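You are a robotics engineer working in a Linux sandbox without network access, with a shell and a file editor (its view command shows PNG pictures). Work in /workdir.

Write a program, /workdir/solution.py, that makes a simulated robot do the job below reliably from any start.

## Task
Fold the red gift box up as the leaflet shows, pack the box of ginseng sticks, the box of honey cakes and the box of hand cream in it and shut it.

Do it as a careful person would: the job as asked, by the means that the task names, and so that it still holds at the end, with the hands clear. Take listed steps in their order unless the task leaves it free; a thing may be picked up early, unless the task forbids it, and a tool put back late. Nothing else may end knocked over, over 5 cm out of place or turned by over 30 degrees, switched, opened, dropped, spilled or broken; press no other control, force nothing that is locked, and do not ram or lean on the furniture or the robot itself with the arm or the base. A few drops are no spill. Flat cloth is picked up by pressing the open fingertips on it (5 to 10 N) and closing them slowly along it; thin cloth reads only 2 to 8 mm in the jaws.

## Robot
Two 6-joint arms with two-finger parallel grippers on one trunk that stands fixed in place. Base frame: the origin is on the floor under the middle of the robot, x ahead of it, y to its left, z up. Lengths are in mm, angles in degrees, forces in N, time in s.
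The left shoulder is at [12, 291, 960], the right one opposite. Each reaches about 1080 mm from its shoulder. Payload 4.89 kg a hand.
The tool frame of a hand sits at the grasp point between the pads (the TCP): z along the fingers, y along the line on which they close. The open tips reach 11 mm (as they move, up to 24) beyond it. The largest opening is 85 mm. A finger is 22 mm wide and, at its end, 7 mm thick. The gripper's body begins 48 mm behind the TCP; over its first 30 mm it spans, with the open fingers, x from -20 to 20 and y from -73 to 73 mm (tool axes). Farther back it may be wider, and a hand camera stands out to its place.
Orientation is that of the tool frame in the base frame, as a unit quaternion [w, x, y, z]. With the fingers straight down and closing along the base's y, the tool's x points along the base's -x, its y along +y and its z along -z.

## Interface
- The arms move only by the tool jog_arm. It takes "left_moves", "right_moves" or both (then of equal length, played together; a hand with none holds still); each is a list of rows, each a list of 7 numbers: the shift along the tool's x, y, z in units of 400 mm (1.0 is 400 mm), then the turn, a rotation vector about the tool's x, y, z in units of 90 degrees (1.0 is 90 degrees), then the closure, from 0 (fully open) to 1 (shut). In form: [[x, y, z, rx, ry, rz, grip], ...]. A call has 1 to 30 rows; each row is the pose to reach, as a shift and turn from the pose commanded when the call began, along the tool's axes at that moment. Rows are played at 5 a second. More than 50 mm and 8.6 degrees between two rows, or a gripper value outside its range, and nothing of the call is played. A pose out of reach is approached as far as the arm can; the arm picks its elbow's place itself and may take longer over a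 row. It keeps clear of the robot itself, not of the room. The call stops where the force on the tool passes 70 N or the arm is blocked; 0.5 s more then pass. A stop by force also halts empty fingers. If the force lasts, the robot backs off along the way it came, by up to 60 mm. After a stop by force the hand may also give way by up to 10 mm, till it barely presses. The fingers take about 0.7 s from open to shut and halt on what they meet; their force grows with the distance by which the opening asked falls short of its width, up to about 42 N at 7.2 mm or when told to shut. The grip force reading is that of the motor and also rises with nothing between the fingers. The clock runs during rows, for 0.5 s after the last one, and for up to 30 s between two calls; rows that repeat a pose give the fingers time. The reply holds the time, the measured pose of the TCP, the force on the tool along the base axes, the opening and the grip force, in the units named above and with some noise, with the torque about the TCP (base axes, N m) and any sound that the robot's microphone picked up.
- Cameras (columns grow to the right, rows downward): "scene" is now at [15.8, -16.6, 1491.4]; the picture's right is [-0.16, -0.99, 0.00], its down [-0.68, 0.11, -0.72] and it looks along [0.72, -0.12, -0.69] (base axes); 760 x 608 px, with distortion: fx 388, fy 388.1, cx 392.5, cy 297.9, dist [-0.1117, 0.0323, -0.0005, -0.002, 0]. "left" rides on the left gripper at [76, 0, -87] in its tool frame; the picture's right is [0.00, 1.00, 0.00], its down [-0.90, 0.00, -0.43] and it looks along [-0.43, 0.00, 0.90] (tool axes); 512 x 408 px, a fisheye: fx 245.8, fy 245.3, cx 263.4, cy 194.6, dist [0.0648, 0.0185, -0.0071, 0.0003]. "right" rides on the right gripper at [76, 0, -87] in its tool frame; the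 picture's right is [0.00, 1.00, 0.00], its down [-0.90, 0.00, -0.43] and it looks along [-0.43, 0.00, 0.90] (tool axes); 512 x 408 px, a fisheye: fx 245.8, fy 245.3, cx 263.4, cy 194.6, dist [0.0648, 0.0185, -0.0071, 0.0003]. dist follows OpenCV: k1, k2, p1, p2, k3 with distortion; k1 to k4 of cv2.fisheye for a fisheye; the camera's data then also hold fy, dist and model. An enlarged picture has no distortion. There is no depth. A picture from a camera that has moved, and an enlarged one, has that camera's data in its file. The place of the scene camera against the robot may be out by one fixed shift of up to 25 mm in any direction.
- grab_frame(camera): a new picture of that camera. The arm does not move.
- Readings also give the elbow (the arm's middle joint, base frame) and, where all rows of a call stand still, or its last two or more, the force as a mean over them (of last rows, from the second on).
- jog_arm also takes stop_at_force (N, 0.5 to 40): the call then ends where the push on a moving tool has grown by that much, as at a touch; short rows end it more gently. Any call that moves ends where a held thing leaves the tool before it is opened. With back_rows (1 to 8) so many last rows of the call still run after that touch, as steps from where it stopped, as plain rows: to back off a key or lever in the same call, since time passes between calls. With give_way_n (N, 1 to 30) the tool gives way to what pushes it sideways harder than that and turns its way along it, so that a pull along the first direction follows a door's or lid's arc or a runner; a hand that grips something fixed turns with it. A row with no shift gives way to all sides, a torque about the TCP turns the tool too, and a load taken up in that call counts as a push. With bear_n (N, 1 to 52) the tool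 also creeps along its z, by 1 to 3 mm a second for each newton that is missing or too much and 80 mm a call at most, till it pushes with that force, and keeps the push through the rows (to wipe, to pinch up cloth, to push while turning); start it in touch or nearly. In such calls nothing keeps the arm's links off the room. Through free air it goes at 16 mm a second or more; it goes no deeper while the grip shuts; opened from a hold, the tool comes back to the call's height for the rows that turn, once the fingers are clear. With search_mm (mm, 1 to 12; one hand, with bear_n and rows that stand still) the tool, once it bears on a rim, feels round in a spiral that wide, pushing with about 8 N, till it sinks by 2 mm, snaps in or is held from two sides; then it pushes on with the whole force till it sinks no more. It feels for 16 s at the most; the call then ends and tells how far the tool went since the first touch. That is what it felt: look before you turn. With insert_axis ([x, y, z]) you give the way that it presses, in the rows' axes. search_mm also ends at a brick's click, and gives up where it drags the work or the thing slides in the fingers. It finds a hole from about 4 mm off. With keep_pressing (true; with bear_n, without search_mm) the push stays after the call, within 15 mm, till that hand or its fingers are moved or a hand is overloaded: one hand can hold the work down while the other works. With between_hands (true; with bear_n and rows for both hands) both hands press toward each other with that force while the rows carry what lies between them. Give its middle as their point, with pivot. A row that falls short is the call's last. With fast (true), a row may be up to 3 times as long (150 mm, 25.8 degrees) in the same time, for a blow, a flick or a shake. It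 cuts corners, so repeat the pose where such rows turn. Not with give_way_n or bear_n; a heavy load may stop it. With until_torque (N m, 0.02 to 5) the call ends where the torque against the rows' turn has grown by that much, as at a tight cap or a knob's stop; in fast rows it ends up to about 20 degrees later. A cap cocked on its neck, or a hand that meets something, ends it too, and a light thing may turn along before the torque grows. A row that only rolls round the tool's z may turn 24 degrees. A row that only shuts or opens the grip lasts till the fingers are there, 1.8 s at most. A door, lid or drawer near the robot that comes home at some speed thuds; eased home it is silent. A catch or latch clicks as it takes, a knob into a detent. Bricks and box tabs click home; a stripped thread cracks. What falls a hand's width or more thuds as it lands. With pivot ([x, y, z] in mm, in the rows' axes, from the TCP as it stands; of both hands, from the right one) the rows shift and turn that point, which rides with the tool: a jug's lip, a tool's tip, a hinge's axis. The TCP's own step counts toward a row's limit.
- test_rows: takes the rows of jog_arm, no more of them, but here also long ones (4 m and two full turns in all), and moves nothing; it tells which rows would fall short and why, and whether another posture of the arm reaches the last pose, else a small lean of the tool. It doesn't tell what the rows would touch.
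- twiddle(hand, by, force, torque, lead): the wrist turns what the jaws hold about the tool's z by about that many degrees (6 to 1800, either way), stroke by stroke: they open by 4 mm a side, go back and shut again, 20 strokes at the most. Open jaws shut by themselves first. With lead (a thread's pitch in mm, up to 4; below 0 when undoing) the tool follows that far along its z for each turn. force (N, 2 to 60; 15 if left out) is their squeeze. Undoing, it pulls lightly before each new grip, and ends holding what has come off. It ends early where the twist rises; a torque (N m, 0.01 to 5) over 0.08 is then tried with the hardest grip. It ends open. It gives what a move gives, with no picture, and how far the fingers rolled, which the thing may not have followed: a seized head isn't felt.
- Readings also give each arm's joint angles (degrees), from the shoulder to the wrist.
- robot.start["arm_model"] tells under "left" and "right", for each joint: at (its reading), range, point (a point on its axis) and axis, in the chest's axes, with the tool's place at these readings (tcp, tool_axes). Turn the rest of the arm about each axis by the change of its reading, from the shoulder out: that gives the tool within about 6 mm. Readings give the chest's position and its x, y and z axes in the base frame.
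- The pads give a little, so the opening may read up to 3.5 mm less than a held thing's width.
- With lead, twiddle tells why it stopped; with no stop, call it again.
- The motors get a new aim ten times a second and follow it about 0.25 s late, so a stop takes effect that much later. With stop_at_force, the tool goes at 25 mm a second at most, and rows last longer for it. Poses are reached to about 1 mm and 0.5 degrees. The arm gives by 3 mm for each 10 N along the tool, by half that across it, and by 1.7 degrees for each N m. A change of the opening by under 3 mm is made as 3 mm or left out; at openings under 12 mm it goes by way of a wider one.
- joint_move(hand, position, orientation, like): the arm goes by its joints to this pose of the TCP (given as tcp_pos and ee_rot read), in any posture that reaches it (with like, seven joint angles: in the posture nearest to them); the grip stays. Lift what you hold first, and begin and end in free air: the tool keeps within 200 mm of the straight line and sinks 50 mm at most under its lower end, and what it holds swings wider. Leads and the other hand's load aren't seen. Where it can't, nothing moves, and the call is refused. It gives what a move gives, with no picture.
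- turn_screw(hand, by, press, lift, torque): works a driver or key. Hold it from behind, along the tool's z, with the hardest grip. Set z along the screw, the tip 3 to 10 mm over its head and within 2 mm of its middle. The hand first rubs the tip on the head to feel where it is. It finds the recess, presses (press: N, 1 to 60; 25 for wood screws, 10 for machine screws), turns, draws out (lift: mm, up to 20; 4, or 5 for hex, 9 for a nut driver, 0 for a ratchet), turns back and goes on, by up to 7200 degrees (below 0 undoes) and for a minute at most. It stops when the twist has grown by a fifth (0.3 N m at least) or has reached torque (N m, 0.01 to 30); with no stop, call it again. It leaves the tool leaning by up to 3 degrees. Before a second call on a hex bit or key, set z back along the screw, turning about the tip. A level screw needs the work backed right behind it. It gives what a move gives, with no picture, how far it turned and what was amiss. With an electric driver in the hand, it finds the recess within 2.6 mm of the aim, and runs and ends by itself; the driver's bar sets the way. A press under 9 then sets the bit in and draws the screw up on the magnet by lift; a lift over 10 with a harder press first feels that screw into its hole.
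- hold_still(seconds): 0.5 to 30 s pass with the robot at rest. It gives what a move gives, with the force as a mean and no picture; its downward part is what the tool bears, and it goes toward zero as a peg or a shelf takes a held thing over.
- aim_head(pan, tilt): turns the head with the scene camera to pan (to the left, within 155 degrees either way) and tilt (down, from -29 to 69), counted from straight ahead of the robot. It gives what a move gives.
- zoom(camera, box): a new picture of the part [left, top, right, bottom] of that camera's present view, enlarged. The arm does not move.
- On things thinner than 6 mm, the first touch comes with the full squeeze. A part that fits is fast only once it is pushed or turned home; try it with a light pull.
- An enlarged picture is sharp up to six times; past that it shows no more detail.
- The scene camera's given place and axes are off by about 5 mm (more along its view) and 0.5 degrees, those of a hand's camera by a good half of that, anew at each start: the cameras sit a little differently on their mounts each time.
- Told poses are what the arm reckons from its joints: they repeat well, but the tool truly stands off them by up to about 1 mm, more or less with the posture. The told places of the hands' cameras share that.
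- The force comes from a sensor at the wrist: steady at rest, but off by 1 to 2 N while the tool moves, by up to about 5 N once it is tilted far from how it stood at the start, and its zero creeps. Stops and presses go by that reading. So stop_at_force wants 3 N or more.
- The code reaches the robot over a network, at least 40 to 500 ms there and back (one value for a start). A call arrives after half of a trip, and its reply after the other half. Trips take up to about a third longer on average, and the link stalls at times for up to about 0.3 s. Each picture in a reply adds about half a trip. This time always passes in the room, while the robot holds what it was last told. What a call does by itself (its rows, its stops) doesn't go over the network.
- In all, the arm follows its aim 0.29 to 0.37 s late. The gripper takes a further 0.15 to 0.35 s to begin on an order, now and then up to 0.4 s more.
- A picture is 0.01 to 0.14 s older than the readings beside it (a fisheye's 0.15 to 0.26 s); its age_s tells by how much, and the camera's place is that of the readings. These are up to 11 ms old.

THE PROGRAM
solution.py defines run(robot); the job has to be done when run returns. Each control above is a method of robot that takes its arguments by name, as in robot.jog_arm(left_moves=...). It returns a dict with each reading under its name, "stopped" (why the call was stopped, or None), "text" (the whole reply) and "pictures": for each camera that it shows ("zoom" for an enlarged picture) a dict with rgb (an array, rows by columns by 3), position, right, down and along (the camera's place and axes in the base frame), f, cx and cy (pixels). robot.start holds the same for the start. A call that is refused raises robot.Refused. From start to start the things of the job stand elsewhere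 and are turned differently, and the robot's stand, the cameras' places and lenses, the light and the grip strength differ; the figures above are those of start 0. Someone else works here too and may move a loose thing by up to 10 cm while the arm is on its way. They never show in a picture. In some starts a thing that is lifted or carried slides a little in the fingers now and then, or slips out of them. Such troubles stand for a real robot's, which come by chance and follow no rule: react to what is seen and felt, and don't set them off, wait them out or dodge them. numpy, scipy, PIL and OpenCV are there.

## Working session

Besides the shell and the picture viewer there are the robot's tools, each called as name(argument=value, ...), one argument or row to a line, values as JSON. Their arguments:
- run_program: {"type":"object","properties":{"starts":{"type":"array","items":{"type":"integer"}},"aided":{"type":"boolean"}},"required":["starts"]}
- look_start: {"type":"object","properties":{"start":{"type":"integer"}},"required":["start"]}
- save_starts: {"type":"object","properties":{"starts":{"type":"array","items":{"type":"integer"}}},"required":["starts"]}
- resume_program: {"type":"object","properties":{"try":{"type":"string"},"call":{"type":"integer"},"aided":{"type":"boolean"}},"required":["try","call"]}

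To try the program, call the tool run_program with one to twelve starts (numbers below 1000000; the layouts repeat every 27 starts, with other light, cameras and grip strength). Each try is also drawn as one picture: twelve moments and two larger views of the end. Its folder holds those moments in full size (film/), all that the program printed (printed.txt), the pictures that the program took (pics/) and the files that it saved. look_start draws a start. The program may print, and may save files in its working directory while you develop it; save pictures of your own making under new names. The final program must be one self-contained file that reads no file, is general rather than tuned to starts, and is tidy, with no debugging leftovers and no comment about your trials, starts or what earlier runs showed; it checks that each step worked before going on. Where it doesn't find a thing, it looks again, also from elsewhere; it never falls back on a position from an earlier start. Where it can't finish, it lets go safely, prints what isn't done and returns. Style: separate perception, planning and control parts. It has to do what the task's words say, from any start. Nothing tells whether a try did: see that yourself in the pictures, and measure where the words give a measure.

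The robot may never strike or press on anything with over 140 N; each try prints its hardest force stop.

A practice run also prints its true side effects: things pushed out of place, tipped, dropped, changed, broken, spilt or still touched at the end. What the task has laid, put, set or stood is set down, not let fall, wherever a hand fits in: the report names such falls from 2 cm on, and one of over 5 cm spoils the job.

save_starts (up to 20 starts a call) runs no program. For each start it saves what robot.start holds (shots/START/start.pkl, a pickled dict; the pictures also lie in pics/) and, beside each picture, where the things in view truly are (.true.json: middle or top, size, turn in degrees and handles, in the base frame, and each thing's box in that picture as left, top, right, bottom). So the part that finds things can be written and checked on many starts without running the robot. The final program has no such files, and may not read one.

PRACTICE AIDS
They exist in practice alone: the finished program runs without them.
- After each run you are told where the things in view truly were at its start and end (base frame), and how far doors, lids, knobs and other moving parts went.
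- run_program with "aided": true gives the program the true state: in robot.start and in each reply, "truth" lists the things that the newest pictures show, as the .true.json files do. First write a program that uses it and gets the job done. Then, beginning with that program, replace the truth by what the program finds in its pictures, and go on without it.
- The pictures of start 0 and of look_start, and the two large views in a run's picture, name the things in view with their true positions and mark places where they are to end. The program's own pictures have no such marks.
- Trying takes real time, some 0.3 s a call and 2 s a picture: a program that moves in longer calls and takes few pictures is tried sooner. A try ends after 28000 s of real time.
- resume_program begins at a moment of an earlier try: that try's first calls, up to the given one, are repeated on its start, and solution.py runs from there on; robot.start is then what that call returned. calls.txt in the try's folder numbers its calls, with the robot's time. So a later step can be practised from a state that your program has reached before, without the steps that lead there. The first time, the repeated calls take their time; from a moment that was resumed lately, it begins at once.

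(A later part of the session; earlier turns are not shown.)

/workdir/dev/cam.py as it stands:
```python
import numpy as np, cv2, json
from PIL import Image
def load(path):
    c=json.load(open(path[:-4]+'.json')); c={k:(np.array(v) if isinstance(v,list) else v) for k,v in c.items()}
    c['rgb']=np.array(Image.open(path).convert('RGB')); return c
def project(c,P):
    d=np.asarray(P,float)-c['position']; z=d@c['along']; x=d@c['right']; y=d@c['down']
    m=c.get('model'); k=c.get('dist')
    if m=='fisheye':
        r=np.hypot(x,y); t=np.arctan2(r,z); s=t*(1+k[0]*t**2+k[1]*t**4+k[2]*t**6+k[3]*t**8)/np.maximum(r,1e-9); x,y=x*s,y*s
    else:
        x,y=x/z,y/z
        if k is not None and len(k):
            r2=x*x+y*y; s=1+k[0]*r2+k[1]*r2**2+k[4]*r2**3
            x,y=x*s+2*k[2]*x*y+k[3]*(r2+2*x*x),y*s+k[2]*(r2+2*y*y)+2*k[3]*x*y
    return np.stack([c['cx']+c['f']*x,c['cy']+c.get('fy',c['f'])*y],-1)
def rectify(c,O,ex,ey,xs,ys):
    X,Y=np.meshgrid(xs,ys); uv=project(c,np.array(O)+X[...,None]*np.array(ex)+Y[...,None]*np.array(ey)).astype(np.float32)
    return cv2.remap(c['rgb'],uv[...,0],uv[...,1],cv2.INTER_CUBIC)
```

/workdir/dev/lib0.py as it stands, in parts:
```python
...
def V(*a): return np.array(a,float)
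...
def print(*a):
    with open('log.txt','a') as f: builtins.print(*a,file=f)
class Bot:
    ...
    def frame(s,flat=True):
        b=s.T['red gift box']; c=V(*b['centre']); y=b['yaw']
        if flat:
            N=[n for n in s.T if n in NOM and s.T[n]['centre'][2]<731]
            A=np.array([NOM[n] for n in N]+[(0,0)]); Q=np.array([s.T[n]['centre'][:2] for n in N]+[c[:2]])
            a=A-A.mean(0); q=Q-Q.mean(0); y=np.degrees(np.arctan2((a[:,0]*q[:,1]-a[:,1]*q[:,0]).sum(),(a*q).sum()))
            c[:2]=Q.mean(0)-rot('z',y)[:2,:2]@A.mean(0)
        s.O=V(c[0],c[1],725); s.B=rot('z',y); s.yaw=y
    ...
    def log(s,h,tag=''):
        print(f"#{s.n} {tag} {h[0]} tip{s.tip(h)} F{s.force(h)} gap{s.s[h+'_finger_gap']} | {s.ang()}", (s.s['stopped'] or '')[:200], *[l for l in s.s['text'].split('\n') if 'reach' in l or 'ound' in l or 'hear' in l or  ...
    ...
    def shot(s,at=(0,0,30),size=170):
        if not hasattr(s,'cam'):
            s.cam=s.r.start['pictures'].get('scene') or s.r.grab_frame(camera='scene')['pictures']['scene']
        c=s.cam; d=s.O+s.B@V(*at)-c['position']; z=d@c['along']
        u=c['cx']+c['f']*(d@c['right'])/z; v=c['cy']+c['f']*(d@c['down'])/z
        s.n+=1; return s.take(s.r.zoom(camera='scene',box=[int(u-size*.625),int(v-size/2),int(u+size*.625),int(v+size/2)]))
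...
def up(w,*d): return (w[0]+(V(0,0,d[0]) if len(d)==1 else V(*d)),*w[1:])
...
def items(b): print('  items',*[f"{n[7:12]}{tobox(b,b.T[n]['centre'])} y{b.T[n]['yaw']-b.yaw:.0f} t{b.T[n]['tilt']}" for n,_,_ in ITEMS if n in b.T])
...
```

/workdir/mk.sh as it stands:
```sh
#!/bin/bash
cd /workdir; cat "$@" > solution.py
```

View /workdir/tmp/s.jpg

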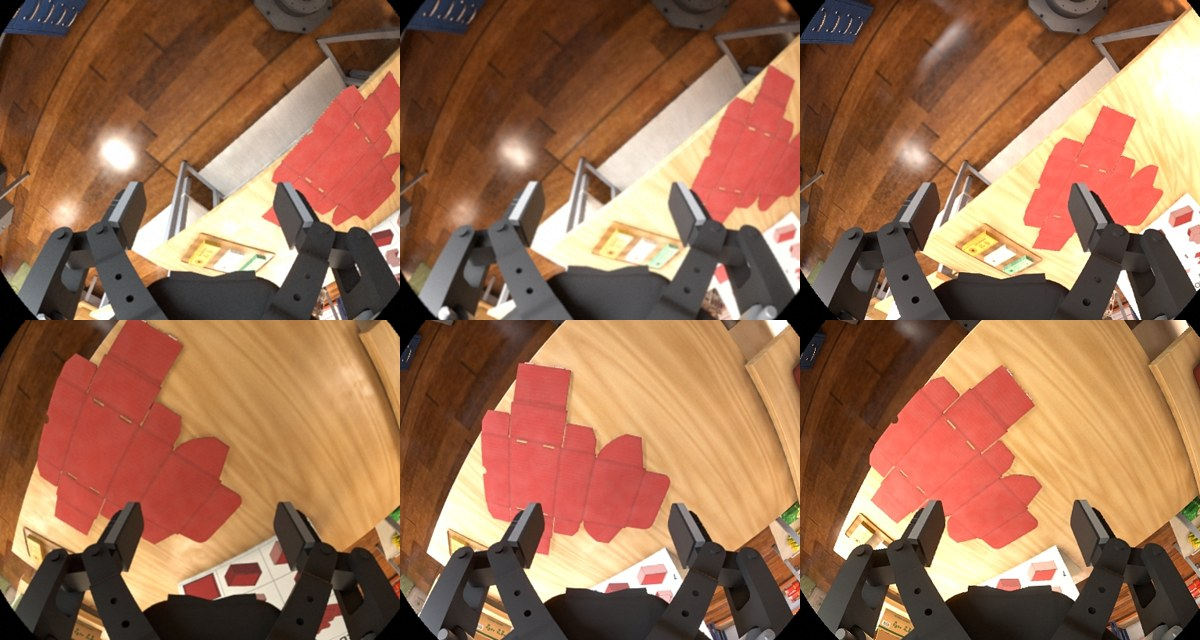

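```bash
mkdir -p /workdir/src && cd /workdir && cat > src/a_model.py <<'EOF'
"""Folds the red gift box, packs the three small boxes in it and shuts it.

The box frame lies on the table under the middle of the box's floor: x runs along the long
side to the right, y towards the lid, z up. Lengths are in mm, angles in degrees, forces in N.
A fold angle is 0 on the flat blank and 90 on the finished box.
"""
from dataclasses import dataclass, field, replace
from typing import NamedTuple

import cv2
import numpy as np
from scipy.spatial.transform import Rotation


# ======================================================================================
# Geometry, and the things of the job
# ======================================================================================

def vec(*values):
    return np.array(values, float)


def sind(degrees):
    return np.sin(np.radians(degrees))


def cosd(degrees):
    return np.cos(np.radians(degrees))


def unit(v):
    return v / np.linalg.norm(v, axis=-1, keepdims=True)


def wrap(degrees):
    return (degrees + 180) % 360 - 180


def turn(axis, degrees):
    return cv2.Rodrigues(np.radians(degrees) * np.asarray(axis, float))[0]


X, Y, Z = np.eye(3)
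LEFT, RIGHT = -1, 1
FRONT, BACK = -1, 1
SIDE = {LEFT: "left", RIGHT: "right"}
WALL = {FRONT: "front", BACK: "back"}

CARD = 3.0          # thickness
WALL_Y = 59.0       # hinges of the front and back walls
EAR_X = 95.0        # hinges of the ears
SIDE_X = 98.3       # hinges of the outer side walls
WING_X = 87.0       # hinges of the lid's wings
RIM_Z = 76.5        # the lid's hinge on the finished box
LID_LENGTH = 114.4


class Panel(NamedTuple):
    """A convex piece of the blank. Each corner comes with the kind of the edge that starts there:
    "c" is cut, "f" is a fold and "-" is not straight enough to be measured."""
    parent: str
    hinge: tuple
    axis: np.ndarray
    corners: list
    edges: str


def blank_panels():
    def oblong(x, y0, y1):
        return [(-x, y0), (x, y0), (x, y1), (-x, y1)]

    flap = [(81, 248.4), (81, 299), (78.6, 308), (72, 314.6), (63, 317)]
    panels = {
        "floor": Panel("", (0, 0), X, oblong(SIDE_X, -WALL_Y, WALL_Y), "ffff"),
        "front": Panel("floor", (0, -WALL_Y), -X, [(96, -59), (-96, -59), (-96, -134.5), (-12, -134.5),
                                                   (12, -134.5), (96, -134.5)], "ffc-cf"),
        "back": Panel("floor", (0, WALL_Y), X, oblong(96, WALL_Y, 134), "ffff"),
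        "lid": Panel("back", (0, 134), X, oblong(WING_X, 134, 248.4), "ffff"),
        "flap": Panel("lid", (0, 248.4), X, flap + [(-x, y) for x, y in flap[::-1]], "cccccccccf"),
    }
    ear = [(95, 62), (146, 62.5), (149, 66), (149, 117), (125, 130.5), (95, 132)]
    wing = [(87, 138), (98, 139), (120, 149), (140, 168), (152, 187), (152, 219), (87, 243)]
    outer = [(SIDE_X, -60.5), (173.3, -60.5), (173.3, 60.5), (SIDE_X, 60.5)]
    strip = [(173.3, -57), (180.1, -57), (180.1, 57), (173.3, 57)]
    inner = [(180.1, -57), (254, -53), (254, -17), (254, 17), (254, 53), (180.1, 57)]
    for side, name in SIDE.items():
        parts = [("front ear", "front", EAR_X, [(x, -y) for x, y in ear], "c-cccf"),
                 ("back ear", "back", EAR_X, ear, "c-cccf"),
                 ("wing", "lid", WING_X, wing, "ccccccf"),
                 ("outer", "floor", SIDE_X, outer, "cfcf"),
                 ("strip", f"{name} outer", 173.3, strip, "----"),
                 ("inner", f"{name} strip", 180.1, inner, "c-c-cf")]
        for part, parent, x, corners, edges in parts:
            panels[f"{name} {part}"] = Panel(parent, (side * x, 0), -side * Y,
                                             [(side * a, b) for a, b in corners], edges)
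    return panels


PANELS = blank_panels()


@dataclass
class Box:
    """Where the gift box is in the base frame, and how far its panels are folded."""
    origin: np.ndarray
    yaw: float
    folds: dict = field(default_factory=lambda: dict.fromkeys(PANELS, 0.0))

    @property
    def axes(self):
        return turn(Z, self.yaw)

    def to_base(self, points):
        return self.origin + np.asarray(points, float) @ self.axes.T

    def from_base(self, points):
        return (points - self.origin) @ self.axes

    def folded(self, folds):
        return replace(self, folds={**self.folds, **folds})

    def placements(self):
        """Rotations and shifts that take each panel from the flat blank to the base frame."""
        placed = {"": (self.axes, self.origin)}
        for name, panel in PANELS.items():
            rotation, shift = placed[panel.parent]
            hinge = vec(*panel.hinge, CARD / 2)
            fold = turn(panel.axis, self.folds[name])
            placed[name] = rotation @ fold, shift + rotation @ (hinge - fold @ hinge)
        return tuple(np.array([placed[name][k] for name in PANELS]) for k in (0, 1))


class Good(NamedTuple):
    name: str
    length: float
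    width: float


GOODS = [Good("box of ginseng sticks", 125, 54), Good("box of honey cakes", 110, 52),
         Good("box of hand cream", 120, 42)]
GOOD_HEIGHT = 17.0
TRAY_FLOOR = 4.0
ROUGH_TABLE_HEIGHT = 725.0      # only to start the search; the cameras and the fingers measure it

EOF
cat > src/b_see.py <<'EOF'

# ======================================================================================
# Perception
# ======================================================================================

CAMERAS = ("scene", "left", "right")
CARD_REDNESS = 0.105


class View:
    """A picture with its camera. `mount` is the camera's error: a shift and a turn in its own axes."""

    def __init__(self, camera, picture, mount):
        self.camera, self.picture = camera, picture
        self.told_axes = unit(np.array([picture[k] for k in ("right", "down", "along")], float))
        self.position, self.axes = self.placed(mount)
        self.rgb = cv2.GaussianBlur(np.asarray(picture["rgb"], np.float32), (0, 0), 0.6)

    def placed(self, mount):
        position = self.picture["position"] + mount[:3] @ self.told_axes
        return position, cv2.Rodrigues(np.radians(mount[3:]))[0] @ self.told_axes

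    def project(self, points):
        x, y, z = np.moveaxis((points - self.position) @ self.axes.T, -1, 0)
        data, k = self.picture, self.picture.get("dist")
        if data.get("model") == "fisheye":
            radius = np.maximum(np.hypot(x, y), 1e-9)
            angle = np.arctan2(radius, z)
            seen = angle < 1.15
            scale = angle * np.polyval([*k[::-1], 1], angle ** 2) / radius
            x, y = x * scale, y * scale
        else:
            x, y = x / np.maximum(z, 1), y / np.maximum(z, 1)
            r2 = x * x + y * y
            seen = (z > 1) & (r2 < 2.5)
            if k is not None and len(k):
                scale = np.polyval([k[4], k[1], k[0], 1], r2)
                x, y = (x * scale + 2 * k[2] * x * y + k[3] * (r2 + 2 * x * x),
                        y * scale + 2 * k[3] * x * y + k[2] * (r2 + 2 * y * y))
        pixels = np.stack([data["cx"] + data["f"] * x, data["cy"] + data.get("fy", data["f"]) * y], -1)
        return np.where(seen[..., None], pixels, -100.0)

    def colours(self, points, image=None):
        """The picture at a two-dimensional array of points; black where they are out of view."""
        pixels = self.project(points).astype(np.float32)
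        return cv2.remap(self.rgb if image is None else image, pixels[..., 0], pixels[..., 1], cv2.INTER_LINEAR)


def red_part(rgb):
    """Zero for wood and for grey, and linear in the colour, so blur doesn't shift an edge."""
    return rgb @ np.float32([0.57, -1, 0.43])


def redness(rgb):
    return red_part(rgb) / (rgb.sum(-1) + 30)


def is_card(rgb):
    return redness(rgb) > CARD_REDNESS


def is_wood(rgb):
    r, g, b = np.moveaxis(rgb, -1, 0)
    return (redness(rgb) < 0.07) & (r > 1.25 * b + 12) & (g > 1.12 * b + 6) & (r > 80)


class Outline:
    """Points along the panels' edges and on their faces, as they lie on the flat blank."""

    def __init__(self, spacing=5.0):
        most = max(len(panel.corners) for panel in PANELS.values())
        self.normals = np.zeros((len(PANELS), most, 2))
        self.offsets = np.ones((len(PANELS), most))
        edges, faces = [], []
        for index, panel in enumerate(PANELS.values()):
            corners = np.array(panel.corners, float)
            for k, (a, b, kind) in enumerate(zip(corners, np.roll(corners, -1, 0), panel.edges)):
                normal = unit(vec(b[1] - a[1], a[0] - b[0]))
                normal *= np.sign(normal @ (a - corners.mean(0)))
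                self.normals[index, k], self.offsets[index, k] = normal, normal @ a
                count = 0 if kind == "-" else int(np.linalg.norm(b - a) / spacing)
                edges += [(index, kind == "c", *(a + (b - a) * (j + 1) / (count + 1) + normal * (kind == "f")), *normal)
                          for j in range(count)]
            low, high = corners.min(0) + 10, corners.max(0) - 5
            faces += [(index, x, y, CARD / 2) for x in np.arange(low[0], high[0], 26)
                      for y in np.arange(low[1], high[1], 26)
                      if (self.normals[index] @ (x, y) < self.offsets[index]).all()]
        edges, faces = np.array(edges), np.array(faces)
        self.panel, self.cut = edges[:, 0].astype(int), edges[:, 1] > 0
        self.point, self.outward = edges[:, 2:4], np.pad(edges[:, 4:], ((0, 0), (0, 1)))
        self.face_panel, self.face_point = faces[:, 0].astype(int), faces[:, 1:]

    def cast(self, placements, eye, points):
        """How far from the eye the rays through the points meet card, and whether that is on a face."""
        rotations, shifts = placements
        start = np.einsum("pji,pj->pi", rotations, eye - shifts)
        rays = unit(points - eye) @ rotations
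        near = np.where(start[:, 2] > CARD / 2, CARD, 0.0)
        hits = []
        for level in (near, CARD - near):
            reach = (level - start[:, 2])[:, None] / (rays[..., 2] + 1e-12)
            flat = start[:, None, :2] + reach[..., None] * rays[..., :2]
            inside = (flat @ self.normals.transpose(0, 2, 1) <= self.offsets[:, None]).all(-1)
            hits.append(np.where(inside & (reach > 0), reach, np.inf).min(0))
        return np.minimum(*hits), np.isfinite(hits[0]) & (hits[0] <= hits[1])


OUTLINE = Outline()


def place_points(placements, panel, points):
    return np.einsum("nij,nj->ni", placements[0][panel], points) + placements[1][panel]


class Edges:
    """The points of the box's edges at which a view should show red giving way to another colour."""

    def __init__(self, view, box, panels=None):
        placements = rotations, shifts = box.placements()
        wanted = np.array([panels is None or name in panels for name in PANELS])[OUTLINE.panel]
        panel, cut = OUTLINE.panel[wanted], OUTLINE.cut[wanted]
        face = rotations[panel, :, 2]
        upper = ((view.position - shifts[panel]) * face).sum(1) > CARD / 2
        flat = np.c_[OUTLINE.point[wanted], CARD * upper]
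        point = place_points(placements, panel, flat)
        outward = np.einsum("nij,nj->ni", rotations[panel], OUTLINE.outward[wanted])
        along, ray = np.cross(face, outward), unit(point - view.position)
        across = unit(np.cross(ray, along))
        across *= np.sign((across * outward).sum(1))[:, None]
        distance = np.linalg.norm(point - view.position, axis=1)
        pixel = np.maximum(distance / view.picture["f"], 0.6)
        steps = np.stack([-1.2 - 1.5 * pixel, 0.3 + 0.2 * pixel, 1.3 * pixel, 4 + 2 * pixel])
        reach, on_face = (a.reshape(4, -1) for a in OUTLINE.cast(
            placements, view.position, (point + steps[..., None] * across).reshape(-1, 3)))
        bare = np.isinf(reach[2:]).all(0)
        keep = ((abs((face * ray).sum(1)) > 0.2) & on_face[0] & (abs(reach[0] - distance) < 5 - 5 * steps[0])
                & (bare | cut & ~on_face[1] & ~on_face[2] & (reach[1:3] > distance - 3).all(0)))
        self.view = view
        self.panel, self.flat, self.point, self.along, self.across, self.pixel, self.bare = (
            a[keep] for a in (panel, flat, point, along, across, pixel, bare))

    def shifts(self, reach):
        """How far outward of each point the nearest such edge lies in the picture; nan for none within reach."""
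        if not len(self.point):
            return np.zeros(0)
        reach = np.broadcast_to(reach, self.pixel.shape)
        half = int((2 * reach / self.pixel).max()) + 12
        offsets = np.arange(-half, half + 1) * self.pixel[:, None] / 2
        rgb = self.view.colours(self.point[:, None] + offsets[..., None] * self.across[:, None])
        red, share, light = red_part(rgb), redness(rgb), rgb.sum(-1)

        def at(values, steps):
            return np.roll(values, -steps, 1)

        drop = at(red, -2) - at(red, 2)
        inside = at(share, -4)
        outside = np.min([at(share, k) for k in range(1, 6)], 0)
        gripper = (at(share, 11) < 0.07) & (at(light, 11) < 0.8 * at(light, -4))
        found = ((drop >= at(drop, -1)) & (drop > at(drop, 1)) & (drop > 0.22 * at(red, -4)) & ~gripper
                 & (inside > CARD_REDNESS) & (outside < 0.65 * inside) & (abs(offsets) <= reach[:, None]))
        best = np.arange(len(drop)), np.where(found, abs(offsets), np.inf).argmin(1)
        before, peak, after = at(drop, -1)[best], drop[best], at(drop, 1)[best]
        fraction = (after - before) / np.maximum(4 * peak - 2 * before - 2 * after, 1e-6)
        return np.where(found.any(1), offsets[best] + fraction * self.pixel / 2, np.nan)

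    def contradicted(self):
        """Points with wood where the card should be, or card where there should be none."""
        if not len(self.point):
            return np.zeros(0, bool)
        offsets = (2.5 + 1.5 * self.pixel)[:, None] * vec(-1, 1)
        rgb = self.view.colours(self.point[:, None] + offsets[..., None] * self.across[:, None])
        return is_wood(rgb[:, 0]) | self.bare & is_card(rgb[:, 1])


def support(views, box, panels=None):
    """How many edge points the views confirm, and how many they contradict."""
    edges = [Edges(view, box, panels) for view in views]
    return (sum(np.isfinite(e.shifts(1.5 + e.pixel / 2)).sum() for e in edges),
            sum(e.contradicted().sum() for e in edges))


def search_box(view, box, reach, step, turns):
    """The best match of the box's shape to the red in the view, on a grid of places round `box`."""
    evidence = cv2.GaussianBlur(is_card(view.rgb) - 0.7 * is_wood(view.rgb).astype(np.float32), (0, 0), 1.5)
    edges = Edges(view, box)
    faces = box.from_base(place_points(box.placements(), OUTLINE.face_panel, OUTLINE.face_point))
    ring = box.from_base((edges.point + 14 * edges.across)[edges.bare][::4])
    points, signs = np.vstack([faces, ring]), np.r_[np.ones(len(faces)), -np.ones(len(ring))]
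    grid = np.arange(-reach, reach + 1, step)
    shifts = np.array([(x, y, 0.0) for x in grid for y in grid])
    scores = np.array([view.colours(replace(box, yaw=box.yaw + t).to_base(points) + shifts[:, None], evidence) @ signs
                       for t in turns])
    t, s = np.unravel_index(scores.argmax(), scores.shape)
    return replace(box, origin=box.origin + shifts[s], yaw=wrap(box.yaw + turns[t]))


def scan_fold(views, box, name, low, high, step=2.5):
    """The fold angle in a range at which most edges of the panel, and of those it carries, are seen."""
    carried = {name}
    for other, panel in PANELS.items():
        if panel.parent in carried:
            carried.add(other)
    hinge, axis = vec(*PANELS[name].hinge, 0), PANELS[name].axis

    def score(angle):
        total = 0.0
        for view in views:
            edges = Edges(view, box.folded({name: angle}), carried)
            slack = 2 + np.radians(step) * np.linalg.norm(np.cross(edges.flat - hinge, axis), axis=1)
            total += np.nansum(1 - (edges.shifts(slack) / slack) ** 2) - 0.5 * edges.contradicted().sum()
        return total

    return max(np.arange(low, high + step, step), key=score)


def fit_box(views, box, mounts, fold_spread, height_spread=0.0, mount_spread=None, reaches=(10, 5, 3, 2.5)):
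    """Robust least squares on the edges. What is given a spread is fitted along with the box's place.
    Returns the box and the cameras' mounts."""
    mount_spread = mount_spread or {}
    names, cameras = list(fold_spread), list(mount_spread)
    spread = np.concatenate([[30, 30, height_spread + 1e-6, 10], list(fold_spread.values()), *mount_spread.values()])

    def state(p):
        folds = {name: box.folds[name] + d for name, d in zip(names, p[4:])}
        errors = {camera: mounts[camera] + d for camera, d in zip(cameras, p[4 + len(names):].reshape(-1, 6))}
        return Box(box.origin + p[:3], box.yaw + p[3], {**box.folds, **folds}), {**mounts, **errors}

    def residuals(p, matches):
        fitted, errors = state(p)
        placements, parts = fitted.placements(), []
        for view, panel, flat, plane, pixel in matches:
            position, axes = view.placed(errors[view.camera])
            parts.append((((place_points(placements, panel, flat) - position) @ axes.T) * plane).sum(1) / pixel)
        return np.concatenate(parts)

    p = np.zeros(len(spread))
    for reach in reaches:
        fitted, errors = state(p)
        matches = []
        for view in views:
            view.position, view.axes = view.placed(errors[view.camera])
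            edges = Edges(view, fitted)
            shifts = edges.shifts(reach)
            ok = np.isfinite(shifts)
            rays = edges.point[ok] + shifts[ok, None] * edges.across[ok] - view.position
            planes = unit(np.cross(rays, edges.along[ok])) @ view.axes.T
            matches.append((view, edges.panel[ok], edges.flat[ok], planes, np.hypot(edges.pixel[ok], 0.7)))
        error = residuals(p, matches)
        slopes = np.stack([(residuals(p + d, matches) - error) / 0.01 for d in np.eye(len(p)) * 0.01], 1)
        step = np.zeros(len(p))
        for scale in (reach, reach / 2, reach / 4, reach / 4):
            weighted = slopes.T / (1 + ((error + slopes @ step) / scale) ** 2) / 4
            step = -np.linalg.solve(weighted @ slopes + np.diag(spread ** -2.0), weighted @ error + p / spread ** 2)
        p += step
    fitted, errors = state(p)
    for view in views:
        view.position, view.axes = view.placed(errors[view.camera])
    return fitted, errors

EOF
cat > tmp/t1.py <<'EOF'
import sys,pickle,json,time
exec(open('src/a_model.py').read()+open('src/b_see.py').read())
np.set_printoptions(precision=1,suppress=True,linewidth=220)
for n in range(27):
    st=pickle.load(open(f'shots/{n}/start.pkl','rb')); b={t['name']:t for t in json.load(open(f'shots/{n}/pics/000_scene.true.json'))['things']}['red gift box']
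    M={c:np.zeros(6) for c in CAMERAS}; V=[View(c,st['pictures'][c],M[c]) for c in CAMERAS]; t=time.time()
    box=search_box(V[0],Box(vec(700,-50,725),0),300,25,np.arange(-180,180,10)); box=search_box(V[0],box,24,6,np.arange(-8,9,2)); b0=box
    box=search_box(V[1],box,48,6,np.arange(-4,5,2)); t1=time.time()-t
    box,M=fit_box(V[1:],box,M,{},3,{c:[2,2,2,.25,.25,.25] for c in CAMERAS[1:]})
    print(n,(b0.origin-b['centre'])[:2],round(b0.yaw-b['yaw']),'fit',box.origin-b['centre']+(0,0,1),round(box.yaw-b['yaw'],1),support(V[1:],box),M['left'],M['right'],f'{t1:.1f} {time.time()-t:.1f}')
EOF
python3 tmp/t1.py 2>&1 | sed 's/np.int64//g'
```

```text
0 [ 3. 29.] -1 fit [ 0.6  0.5 -0.3] -0.0 ((453), (1)) [ 0.3  0.6  2.6 -0.1 -0.1  0.2] [-0.3 -0.5 -2.7 -0.  -0.3 -0.1] 0.6 0.8
1 [6. 0.] 1 fit [-0.3 -0.9  0.2] 0.2 ((595), (0)) [ 0.3  1.   2.1 -0.1 -0.1  0. ] [-0.3 -1.1 -2.   0.  -0.3  0.1] 0.6 0.7
2 [ 7. -9.] -1 fit [-2.7  0.6 -0.6] 0.3 ((509), (0)) [ 0.8 -1.1  1.  -0.1  0.1 -0.1] [-0.8  1.2 -1.2  0.3 -0.1  0. ] 0.6 0.7
3 [-5. -4.] 0 fit [-0.7  2.1 -0.4] -0.5 ((429), (1)) [-0.   1.1 -0.5  0.   0.  -0.1] [ 0.  -1.   0.3 -0.   0.   0.2] 0.6 0.8
4 [  7. -27.] -1 fit [-2.2  1.4 -1.3] -0.0 ((512), (0)) [-0.5  1.  -0.7  0.1  0.1 -0.1] [ 0.5 -0.8  0.2  0.1 -0.1  0.2] 0.5 0.6
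5 [26.  1.] 0 fit [-1.3  0.1 -2.1] 0.4 ((506), (1)) [ 0.5 -0.7  0.  -0.2  0.1 -0. ] [-0.5  1.1 -0.8  0.2 -0.  -0. ] 0.6 0.8
6 [  0. -16.] -1 fit [1.8 2.5 0.1] -0.2 ((521), (0)) [-0.5  0.5 -1.6 -0.   0.1 -0. ] [ 0.6 -0.5  1.6 -0.1  0.   0.1] 0.5 0.7
7 [ 1. -2.] -1 fit [-4.   3.7 -0.9] 0.0 ((476), (1)) [ 1.3  0.6  2.5 -0.  -0.1 -0.1] [-1.4 -0.4 -2.8  0.2 -0.2  0.1] 0.6 0.8
8 [-8. -6.] 0 fit [-0.8 -2.1 -1.2] 0.2 ((552), (0)) [-0.5  0.7 -2.3 -0.   0.3  0.1] [ 0.5 -0.5  1.8 -0.3  0.2  0.1] 0.5 0.6
9 [ 4. 10.] -1 fit [ 0.8 -1.7 -3.9] -0.2 ((505), (1)) [-1.1  1.4 -0.7  0.1  0.  -0.1] [ 1.1 -0.6 -0.9  0.1 -0.3  0.2] 0.6 0.8
10 [32. 10.] 1 fit [ 1.9 -0.3 -2.3] 0.5 ((487), (0)) [ 0.5  0.6 -0.1 -0.1  0.1  0.1] [-0.5 -0.2 -0.9 -0.  -0.2 -0. ] 0.5 0.6
11 [29. -5.] 0 fit [-0.7  0.2 -2.3] -0.2 ((455), (1)) [ 0.7  1.  -0.1  0.1 -0.   0.1] [-0.7 -0.6 -0.9 -0.1 -0.1 -0. ] 0.6 0.7
12 [7. 7.] -1 fit [-1.8 -0.4  1.5] 0.2 ((416), (0)) [-0.1  0.3  2.6 -0.2  0.1  0.1] [ 0.1 -0.6 -2.   0.1 -0.4  0. ] 0.5 0.6
13 [-1. -5.] 0 fit [-4.2  2.4  1.2] -0.5 ((468), (0)) [ 0.9  0.4  0.7 -0.1 -0.1 -0.1] [-0.9 -0.7 -0.2  0.1  0.1  0.1] 0.6 0.7
14 [6. 2.] -2 fit [ 1.5 -3.  -0.3] -0.5 ((510), (4)) [-0.2  0.1  2.3 -0.3 -0.1  0.1] [ 0.2 -0.1 -2.4  0.  -0.5 -0.2] 0.5 0.6
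15 [  2. -23.] -1 fit [-1.1 -1.6 -1.7] -0.3 ((485), (0)) [-0.3 -0.   0.4 -0.2 -0.  -0. ] [ 0.3  0.4 -1.1  0.2 -0.1 -0. ] 0.6 0.7
16 [ 47. -12.] 1 fit [-2.5 -3.2 -0.3] -0.4 ((463), (0)) [ 0.7  0.2 -0.2 -0.2 -0.1  0.1] [-0.7 -0.1  0.1  0.  -0.  -0.1] 0.5 0.6
17 [-3.  5.] -1 fit [-1.  -1.6  1. ] -0.4 ((505), (0)) [ 0.2 -0.1 -1.7 -0.  -0.  -0. ] [-0.2 -0.1  2.1 -0.   0.2 -0. ] 0.6 0.7
18 [14.  7.] 0 fit [ 0.6 -1.1 -2.4] 0.2 ((521), (0)) [ 1.5  0.4 -0.2 -0.  -0.3  0.2] [-1.6  0.  -0.7  0.2  0.1 -0.3] 0.5 0.6
19 [43. 24.] 0 fit [ 0.6 -2.2 -0. ] -0.1 ((523), (0)) [-1.1  1.  -1.9 -0.1  0.1 -0. ] [ 1.1 -1.   1.9 -0.2 -0.1  0.1] 0.6 0.7
20 [27.  8.] -1 fit [-1.4 -3.1 -3.2] -0.2 ((493), (0)) [ 0.2  1.3 -1.   0.1  0.1  0. ] [-0.2 -0.7 -0.2 -0.1 -0.1  0.1] 0.5 0.6
21 [19. -8.] -1 fit [-0.1 -0.4 -2.2] -0.0 ((439), (0)) [ 0.3 -0.1 -1.5 -0.  -0.1  0.2] [-0.3  0.5  0.6  0.   0.1 -0.3] 0.6 0.7
22 [13. 11.] -1 fit [-2.7 -0.2 -0.3] -0.2 ((452), (0)) [ 0.3 -1.7 -0.6 -0.3 -0.1 -0. ] [-0.3  1.8  0.4  0.2  0.1 -0.2] 0.5 0.6
23 [-2.  5.] -1 fit [-3.2  2.3 -0.3] -0.3 ((480), (1)) [ 0.3 -0.4  1.1 -0.2  0.1  0.1] [-0.3  0.4 -1.2  0.2 -0.2 -0.1] 0.6 0.7
24 [15. 15.] 0 fit [ 0.  -2.3 -2.6] -0.4 ((537), (1)) [ 0.3  1.   1.   0.  -0.1  0.1] [-0.3 -0.5 -2.1  0.  -0.3 -0.1] 0.5 0.6
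25 [29. 10.] 0 fit [-0.6 -1.3  0.8] 0.2 ((506), (0)) [ 0.  -0.2 -1.1 -0.1 -0.   0.1] [-0.   0.1  1.4  0.   0.2 -0.1] 0.6 0.7
26 [25.  0.] 0 fit [-0.4  0.1  1.8] -0.6 ((521), (0)) [-1.4  0.4  0.7 -0.2  0.1 -0.1] [ 1.4 -0.8 -0.  -0.  -0.2  0.2] 0.5 0.6
```

```bash
cd /workdir
cat > tmp/col2.py <<'EOF'
import sys; sys.path.insert(0,'dev')
from cam import *
np.set_printoptions(precision=2,suppress=True,linewidth=220)
for f,pts in (('033_start0/pics/249_right',dict(wood=(200,260),gin=(245,150),hon=(145,160),cre=(70,160),tray=(210,120),tray2=(300,120),tray3=(115,130),floor=(460,200),finger=(190,250))),('033_start0/pics/268_right',dict(wood=(420,200),gin=(250,165),gin2=(280,200))),('034_start0/pics/288_right',dict(wood=(420,200),hon=(245,150),hon2=(285,200))),('035_start0/pics/321_right',dict(wood=(420,200),cre=(262,120),cre2=(275,180)))):
    import glob,os
    p=f'runs/{f}.png'
    if not os.path.exists(p): print([os.path.basename(x) for x in sorted(glob.glob(os.path.dirname(p)+'/*right.png'))]); continue
    im=np.array(Image.open(p).convert('RGB')).astype(float); g=lambda q:np.median(im[q[1]-3:q[1]+4,q[0]-3:q[0]+4].reshape(-1,3),0); w=g(pts['wood'])
    print(f,w,*[f"{k}{np.array([np.log(v[0]/v[1]*w[1]/w[0]),np.log(v[2]/v[1]*w[1]/w[2]),np.log(v[1]/w[1])])}" for k,q in pts.items() for v in [g(q)] if k!='wood'])
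EOF
python3 tmp/col2.py; grep -h -o "stopped in row.*" runs/0*/log.txt | sed -E 's/[0-9]+/N/g' | sort | uniq -c | sort -rn | cut -c1-260 | head; grep -h -o ".\{60\}out of reach.\{0,160\}" runs/0*/log.txt | head -3
```

```text
033_start0/pics/249_right [179. 150. 100.] gin[ 0.08 -0.53 -0.05] hon[-0.18  0.26  0.44] cre[-0.53  0.12  0.1 ] tray[ 0.17 -0.19 -0.71] tray2[ 0.13 -0.1  -0.62] tray3[ 0.1  -0.16 -0.51] floor[ 0.38 -0.66 -1.46] finger[-0.1   0.27 -0.88]
033_start0/pics/268_right [176. 137.  83.] gin[ 0.08 -0.55 -0.38] gin2[ 0.75  0.32 -2.03]
['275_right.png', '277_right.png', '285_right.png', '287_right.png', '295_right.png', '297_right.png', '299_right.png', '307_right.png', '310_right.png', '317_right.png']
035_start0/pics/321_right [138. 107.  63.] cre[-0.59  0.23  0.11] cre2[-0.58  0.22  0.08]
     11 stopped in row N (left hand): the held thing left the tool; the commanded pose is now the measured one
      8 stopped in row N (left hand): the force on the tool passed its limit a
      3 stopped in row N (left hand): the force on the tool passed its limit at N N (the readings are from after the stop); the commanded pose is now the measured one
      2 stopped in row N (right hand): the force on the tool passed its limit 
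      1 stopped in row N (right hand): the held thing left the tool; the commanded pose is now the measured one
 -0.  -0.3] gap70.4 |  box[-0.3 -0.1  2. ] y1 t0  left hand out of reach, approached as far as the arm can: row 8 (row 8: the arm would meet the other arm; short by 5.0 mm and 1.0 degrees)
  3.8  4.8] gap70.4 |  box[-0.3 -0.1  2. ] y1 t0  left hand out of reach, approached as far as the arm can: row 1 (row 1: the arm would meet the other arm; short by 32.0 mm and 2.0 degrees)
 -4.3 -4.6] gap1.2 |  box[-0.4 -0.1  2. ] y1 t0  right hand out of reach, approached as far as the arm can: row 1 (row 1: the arm would meet the other arm; short by 22.0 mm and 8.0 degrees)
```

```bash
cd /workdir && ls -la . src dev tmp | head -120
```

```text
.:
total 92
drwxr-xr-x  9 agent agent  4096 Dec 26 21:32 .
drwxr-xr-x 22 root  root   4096 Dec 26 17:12 ..
drwxr-xr-x  2 agent agent  4096 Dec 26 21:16 dev
-rwxr-xr-x  1 agent agent    68 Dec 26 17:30 last.sh
-rwxr-xr-x  1 agent agent   118 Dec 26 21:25 lg.sh
-rwxr-xr-x  1 agent agent    48 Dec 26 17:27 mk.sh
drwxr-xr-x  2 agent agent  4096 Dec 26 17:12 pics
drwxr-xr-x 36 agent agent  4096 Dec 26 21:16 runs
-rwxr-xr-x  1 agent agent  1153 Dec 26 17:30 sheet.py
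drwxr-xr-x 29 agent agent  4096 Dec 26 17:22 shots
-rw-r--r--  1 agent agent 28913 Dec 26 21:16 solution.py
drwxr-xr-x  2 agent agent  4096 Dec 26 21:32 src
drwxr-xr-x  3 agent agent  4096 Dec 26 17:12 start0
drwxr-xr-x  2 agent agent  4096 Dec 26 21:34 tmp

dev:
total 84
drwxr-xr-x 2 agent agent  4096 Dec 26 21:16 .
drwxr-xr-x 9 agent agent  4096 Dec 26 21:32 ..
-rw-r--r-- 1 agent agent  1028 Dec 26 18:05 cam.py
-rw-r--r-- 1 agent agent  3839 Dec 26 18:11 chk.py
-rw-r--r-- 1 agent agent   884 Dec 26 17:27 e1.py
-rw-r--r-- 1 agent agent   917 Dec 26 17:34 e2.py
-rw-r--r-- 1 agent agent  1470 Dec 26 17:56 e3.py
-rw-r--r-- 1 agent agent    56 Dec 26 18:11 e4.py
-rw-r--r-- 1 agent agent  1071 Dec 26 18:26 e5.py
-rw-r--r-- 1 agent agent   380 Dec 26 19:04 e6.py
-rw-r--r-- 1 agent agent   654 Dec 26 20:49 e7.py
-rw-r--r-- 1 agent agent   306 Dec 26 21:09 e8.py
-rw-r--r-- 1 agent agent   327 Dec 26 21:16 e9.py
-rw-r--r-- 1 agent agent  1143 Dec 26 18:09 kin.py
-rw-r--r-- 1 agent agent 28586 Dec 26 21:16 lib0.py

src:
total 32
drwxr-xr-x 2 agent agent  4096 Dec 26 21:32 .
drwxr-xr-x 9 agent agent  4096 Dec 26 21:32 ..
-rw-r--r-- 1 agent agent  5141 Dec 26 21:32 a_model.py
-rw-r--r-- 1 agent agent 13228 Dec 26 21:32 b_see.py

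tmp:
total 2600
drwxr-xr-x 2 agent agent   4096 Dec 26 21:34 .
drwxr-xr-x 9 agent agent   4096 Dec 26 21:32 ..
-rw-r--r-- 1 agent agent 406750 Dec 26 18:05 a.jpg
-rw-r--r-- 1 agent agent 209117 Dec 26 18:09 b.jpg
-rw-r--r-- 1 agent agent   2074 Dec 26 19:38 c1.py
-rw-r--r-- 1 agent agent    781 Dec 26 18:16 c2.py
-rw-r--r-- 1 agent agent    512 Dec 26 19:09 c3.py
-rw-r--r-- 1 agent agent   1167 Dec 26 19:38 c4.py
-rw-r--r-- 1 agent agent    334 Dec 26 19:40 c5.py
-rw-r--r-- 1 agent agent   1268 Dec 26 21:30 col.py
-rw-r--r-- 1 agent agent   1028 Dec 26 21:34 col2.py
-rw-r--r-- 1 agent agent    886 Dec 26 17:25 geo.py
-rw-r--r-- 1 agent agent 589318 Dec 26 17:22 m0.jpg
-rw-r--r-- 1 agent agent 600465 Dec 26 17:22 m1.jpg
-rw-r--r-- 1 agent agent 598167 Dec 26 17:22 m2.jpg
-rw-r--r-- 1 agent agent    907 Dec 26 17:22 mont.py
-rw-r--r-- 1 agent agent    884 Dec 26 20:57 p1.py
-rw-r--r-- 1 agent agent    358 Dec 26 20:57 p2.py
-rw-r--r-- 1 agent agent    963 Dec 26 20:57 p3.py
-rw-r--r-- 1 agent agent    487 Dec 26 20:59 p4.py
-rw-r--r-- 1 agent agent    821 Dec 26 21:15 p5.py
-rw-r--r-- 1 agent agent   1434 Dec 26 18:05 r1.py
-rw-r--r-- 1 agent agent   1898 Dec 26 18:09 r2.py
-rw-r--r-- 1 agent agent 165675 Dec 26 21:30 s.jpg
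-rw-r--r-- 1 agent agent    927 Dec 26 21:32 t1.py
```

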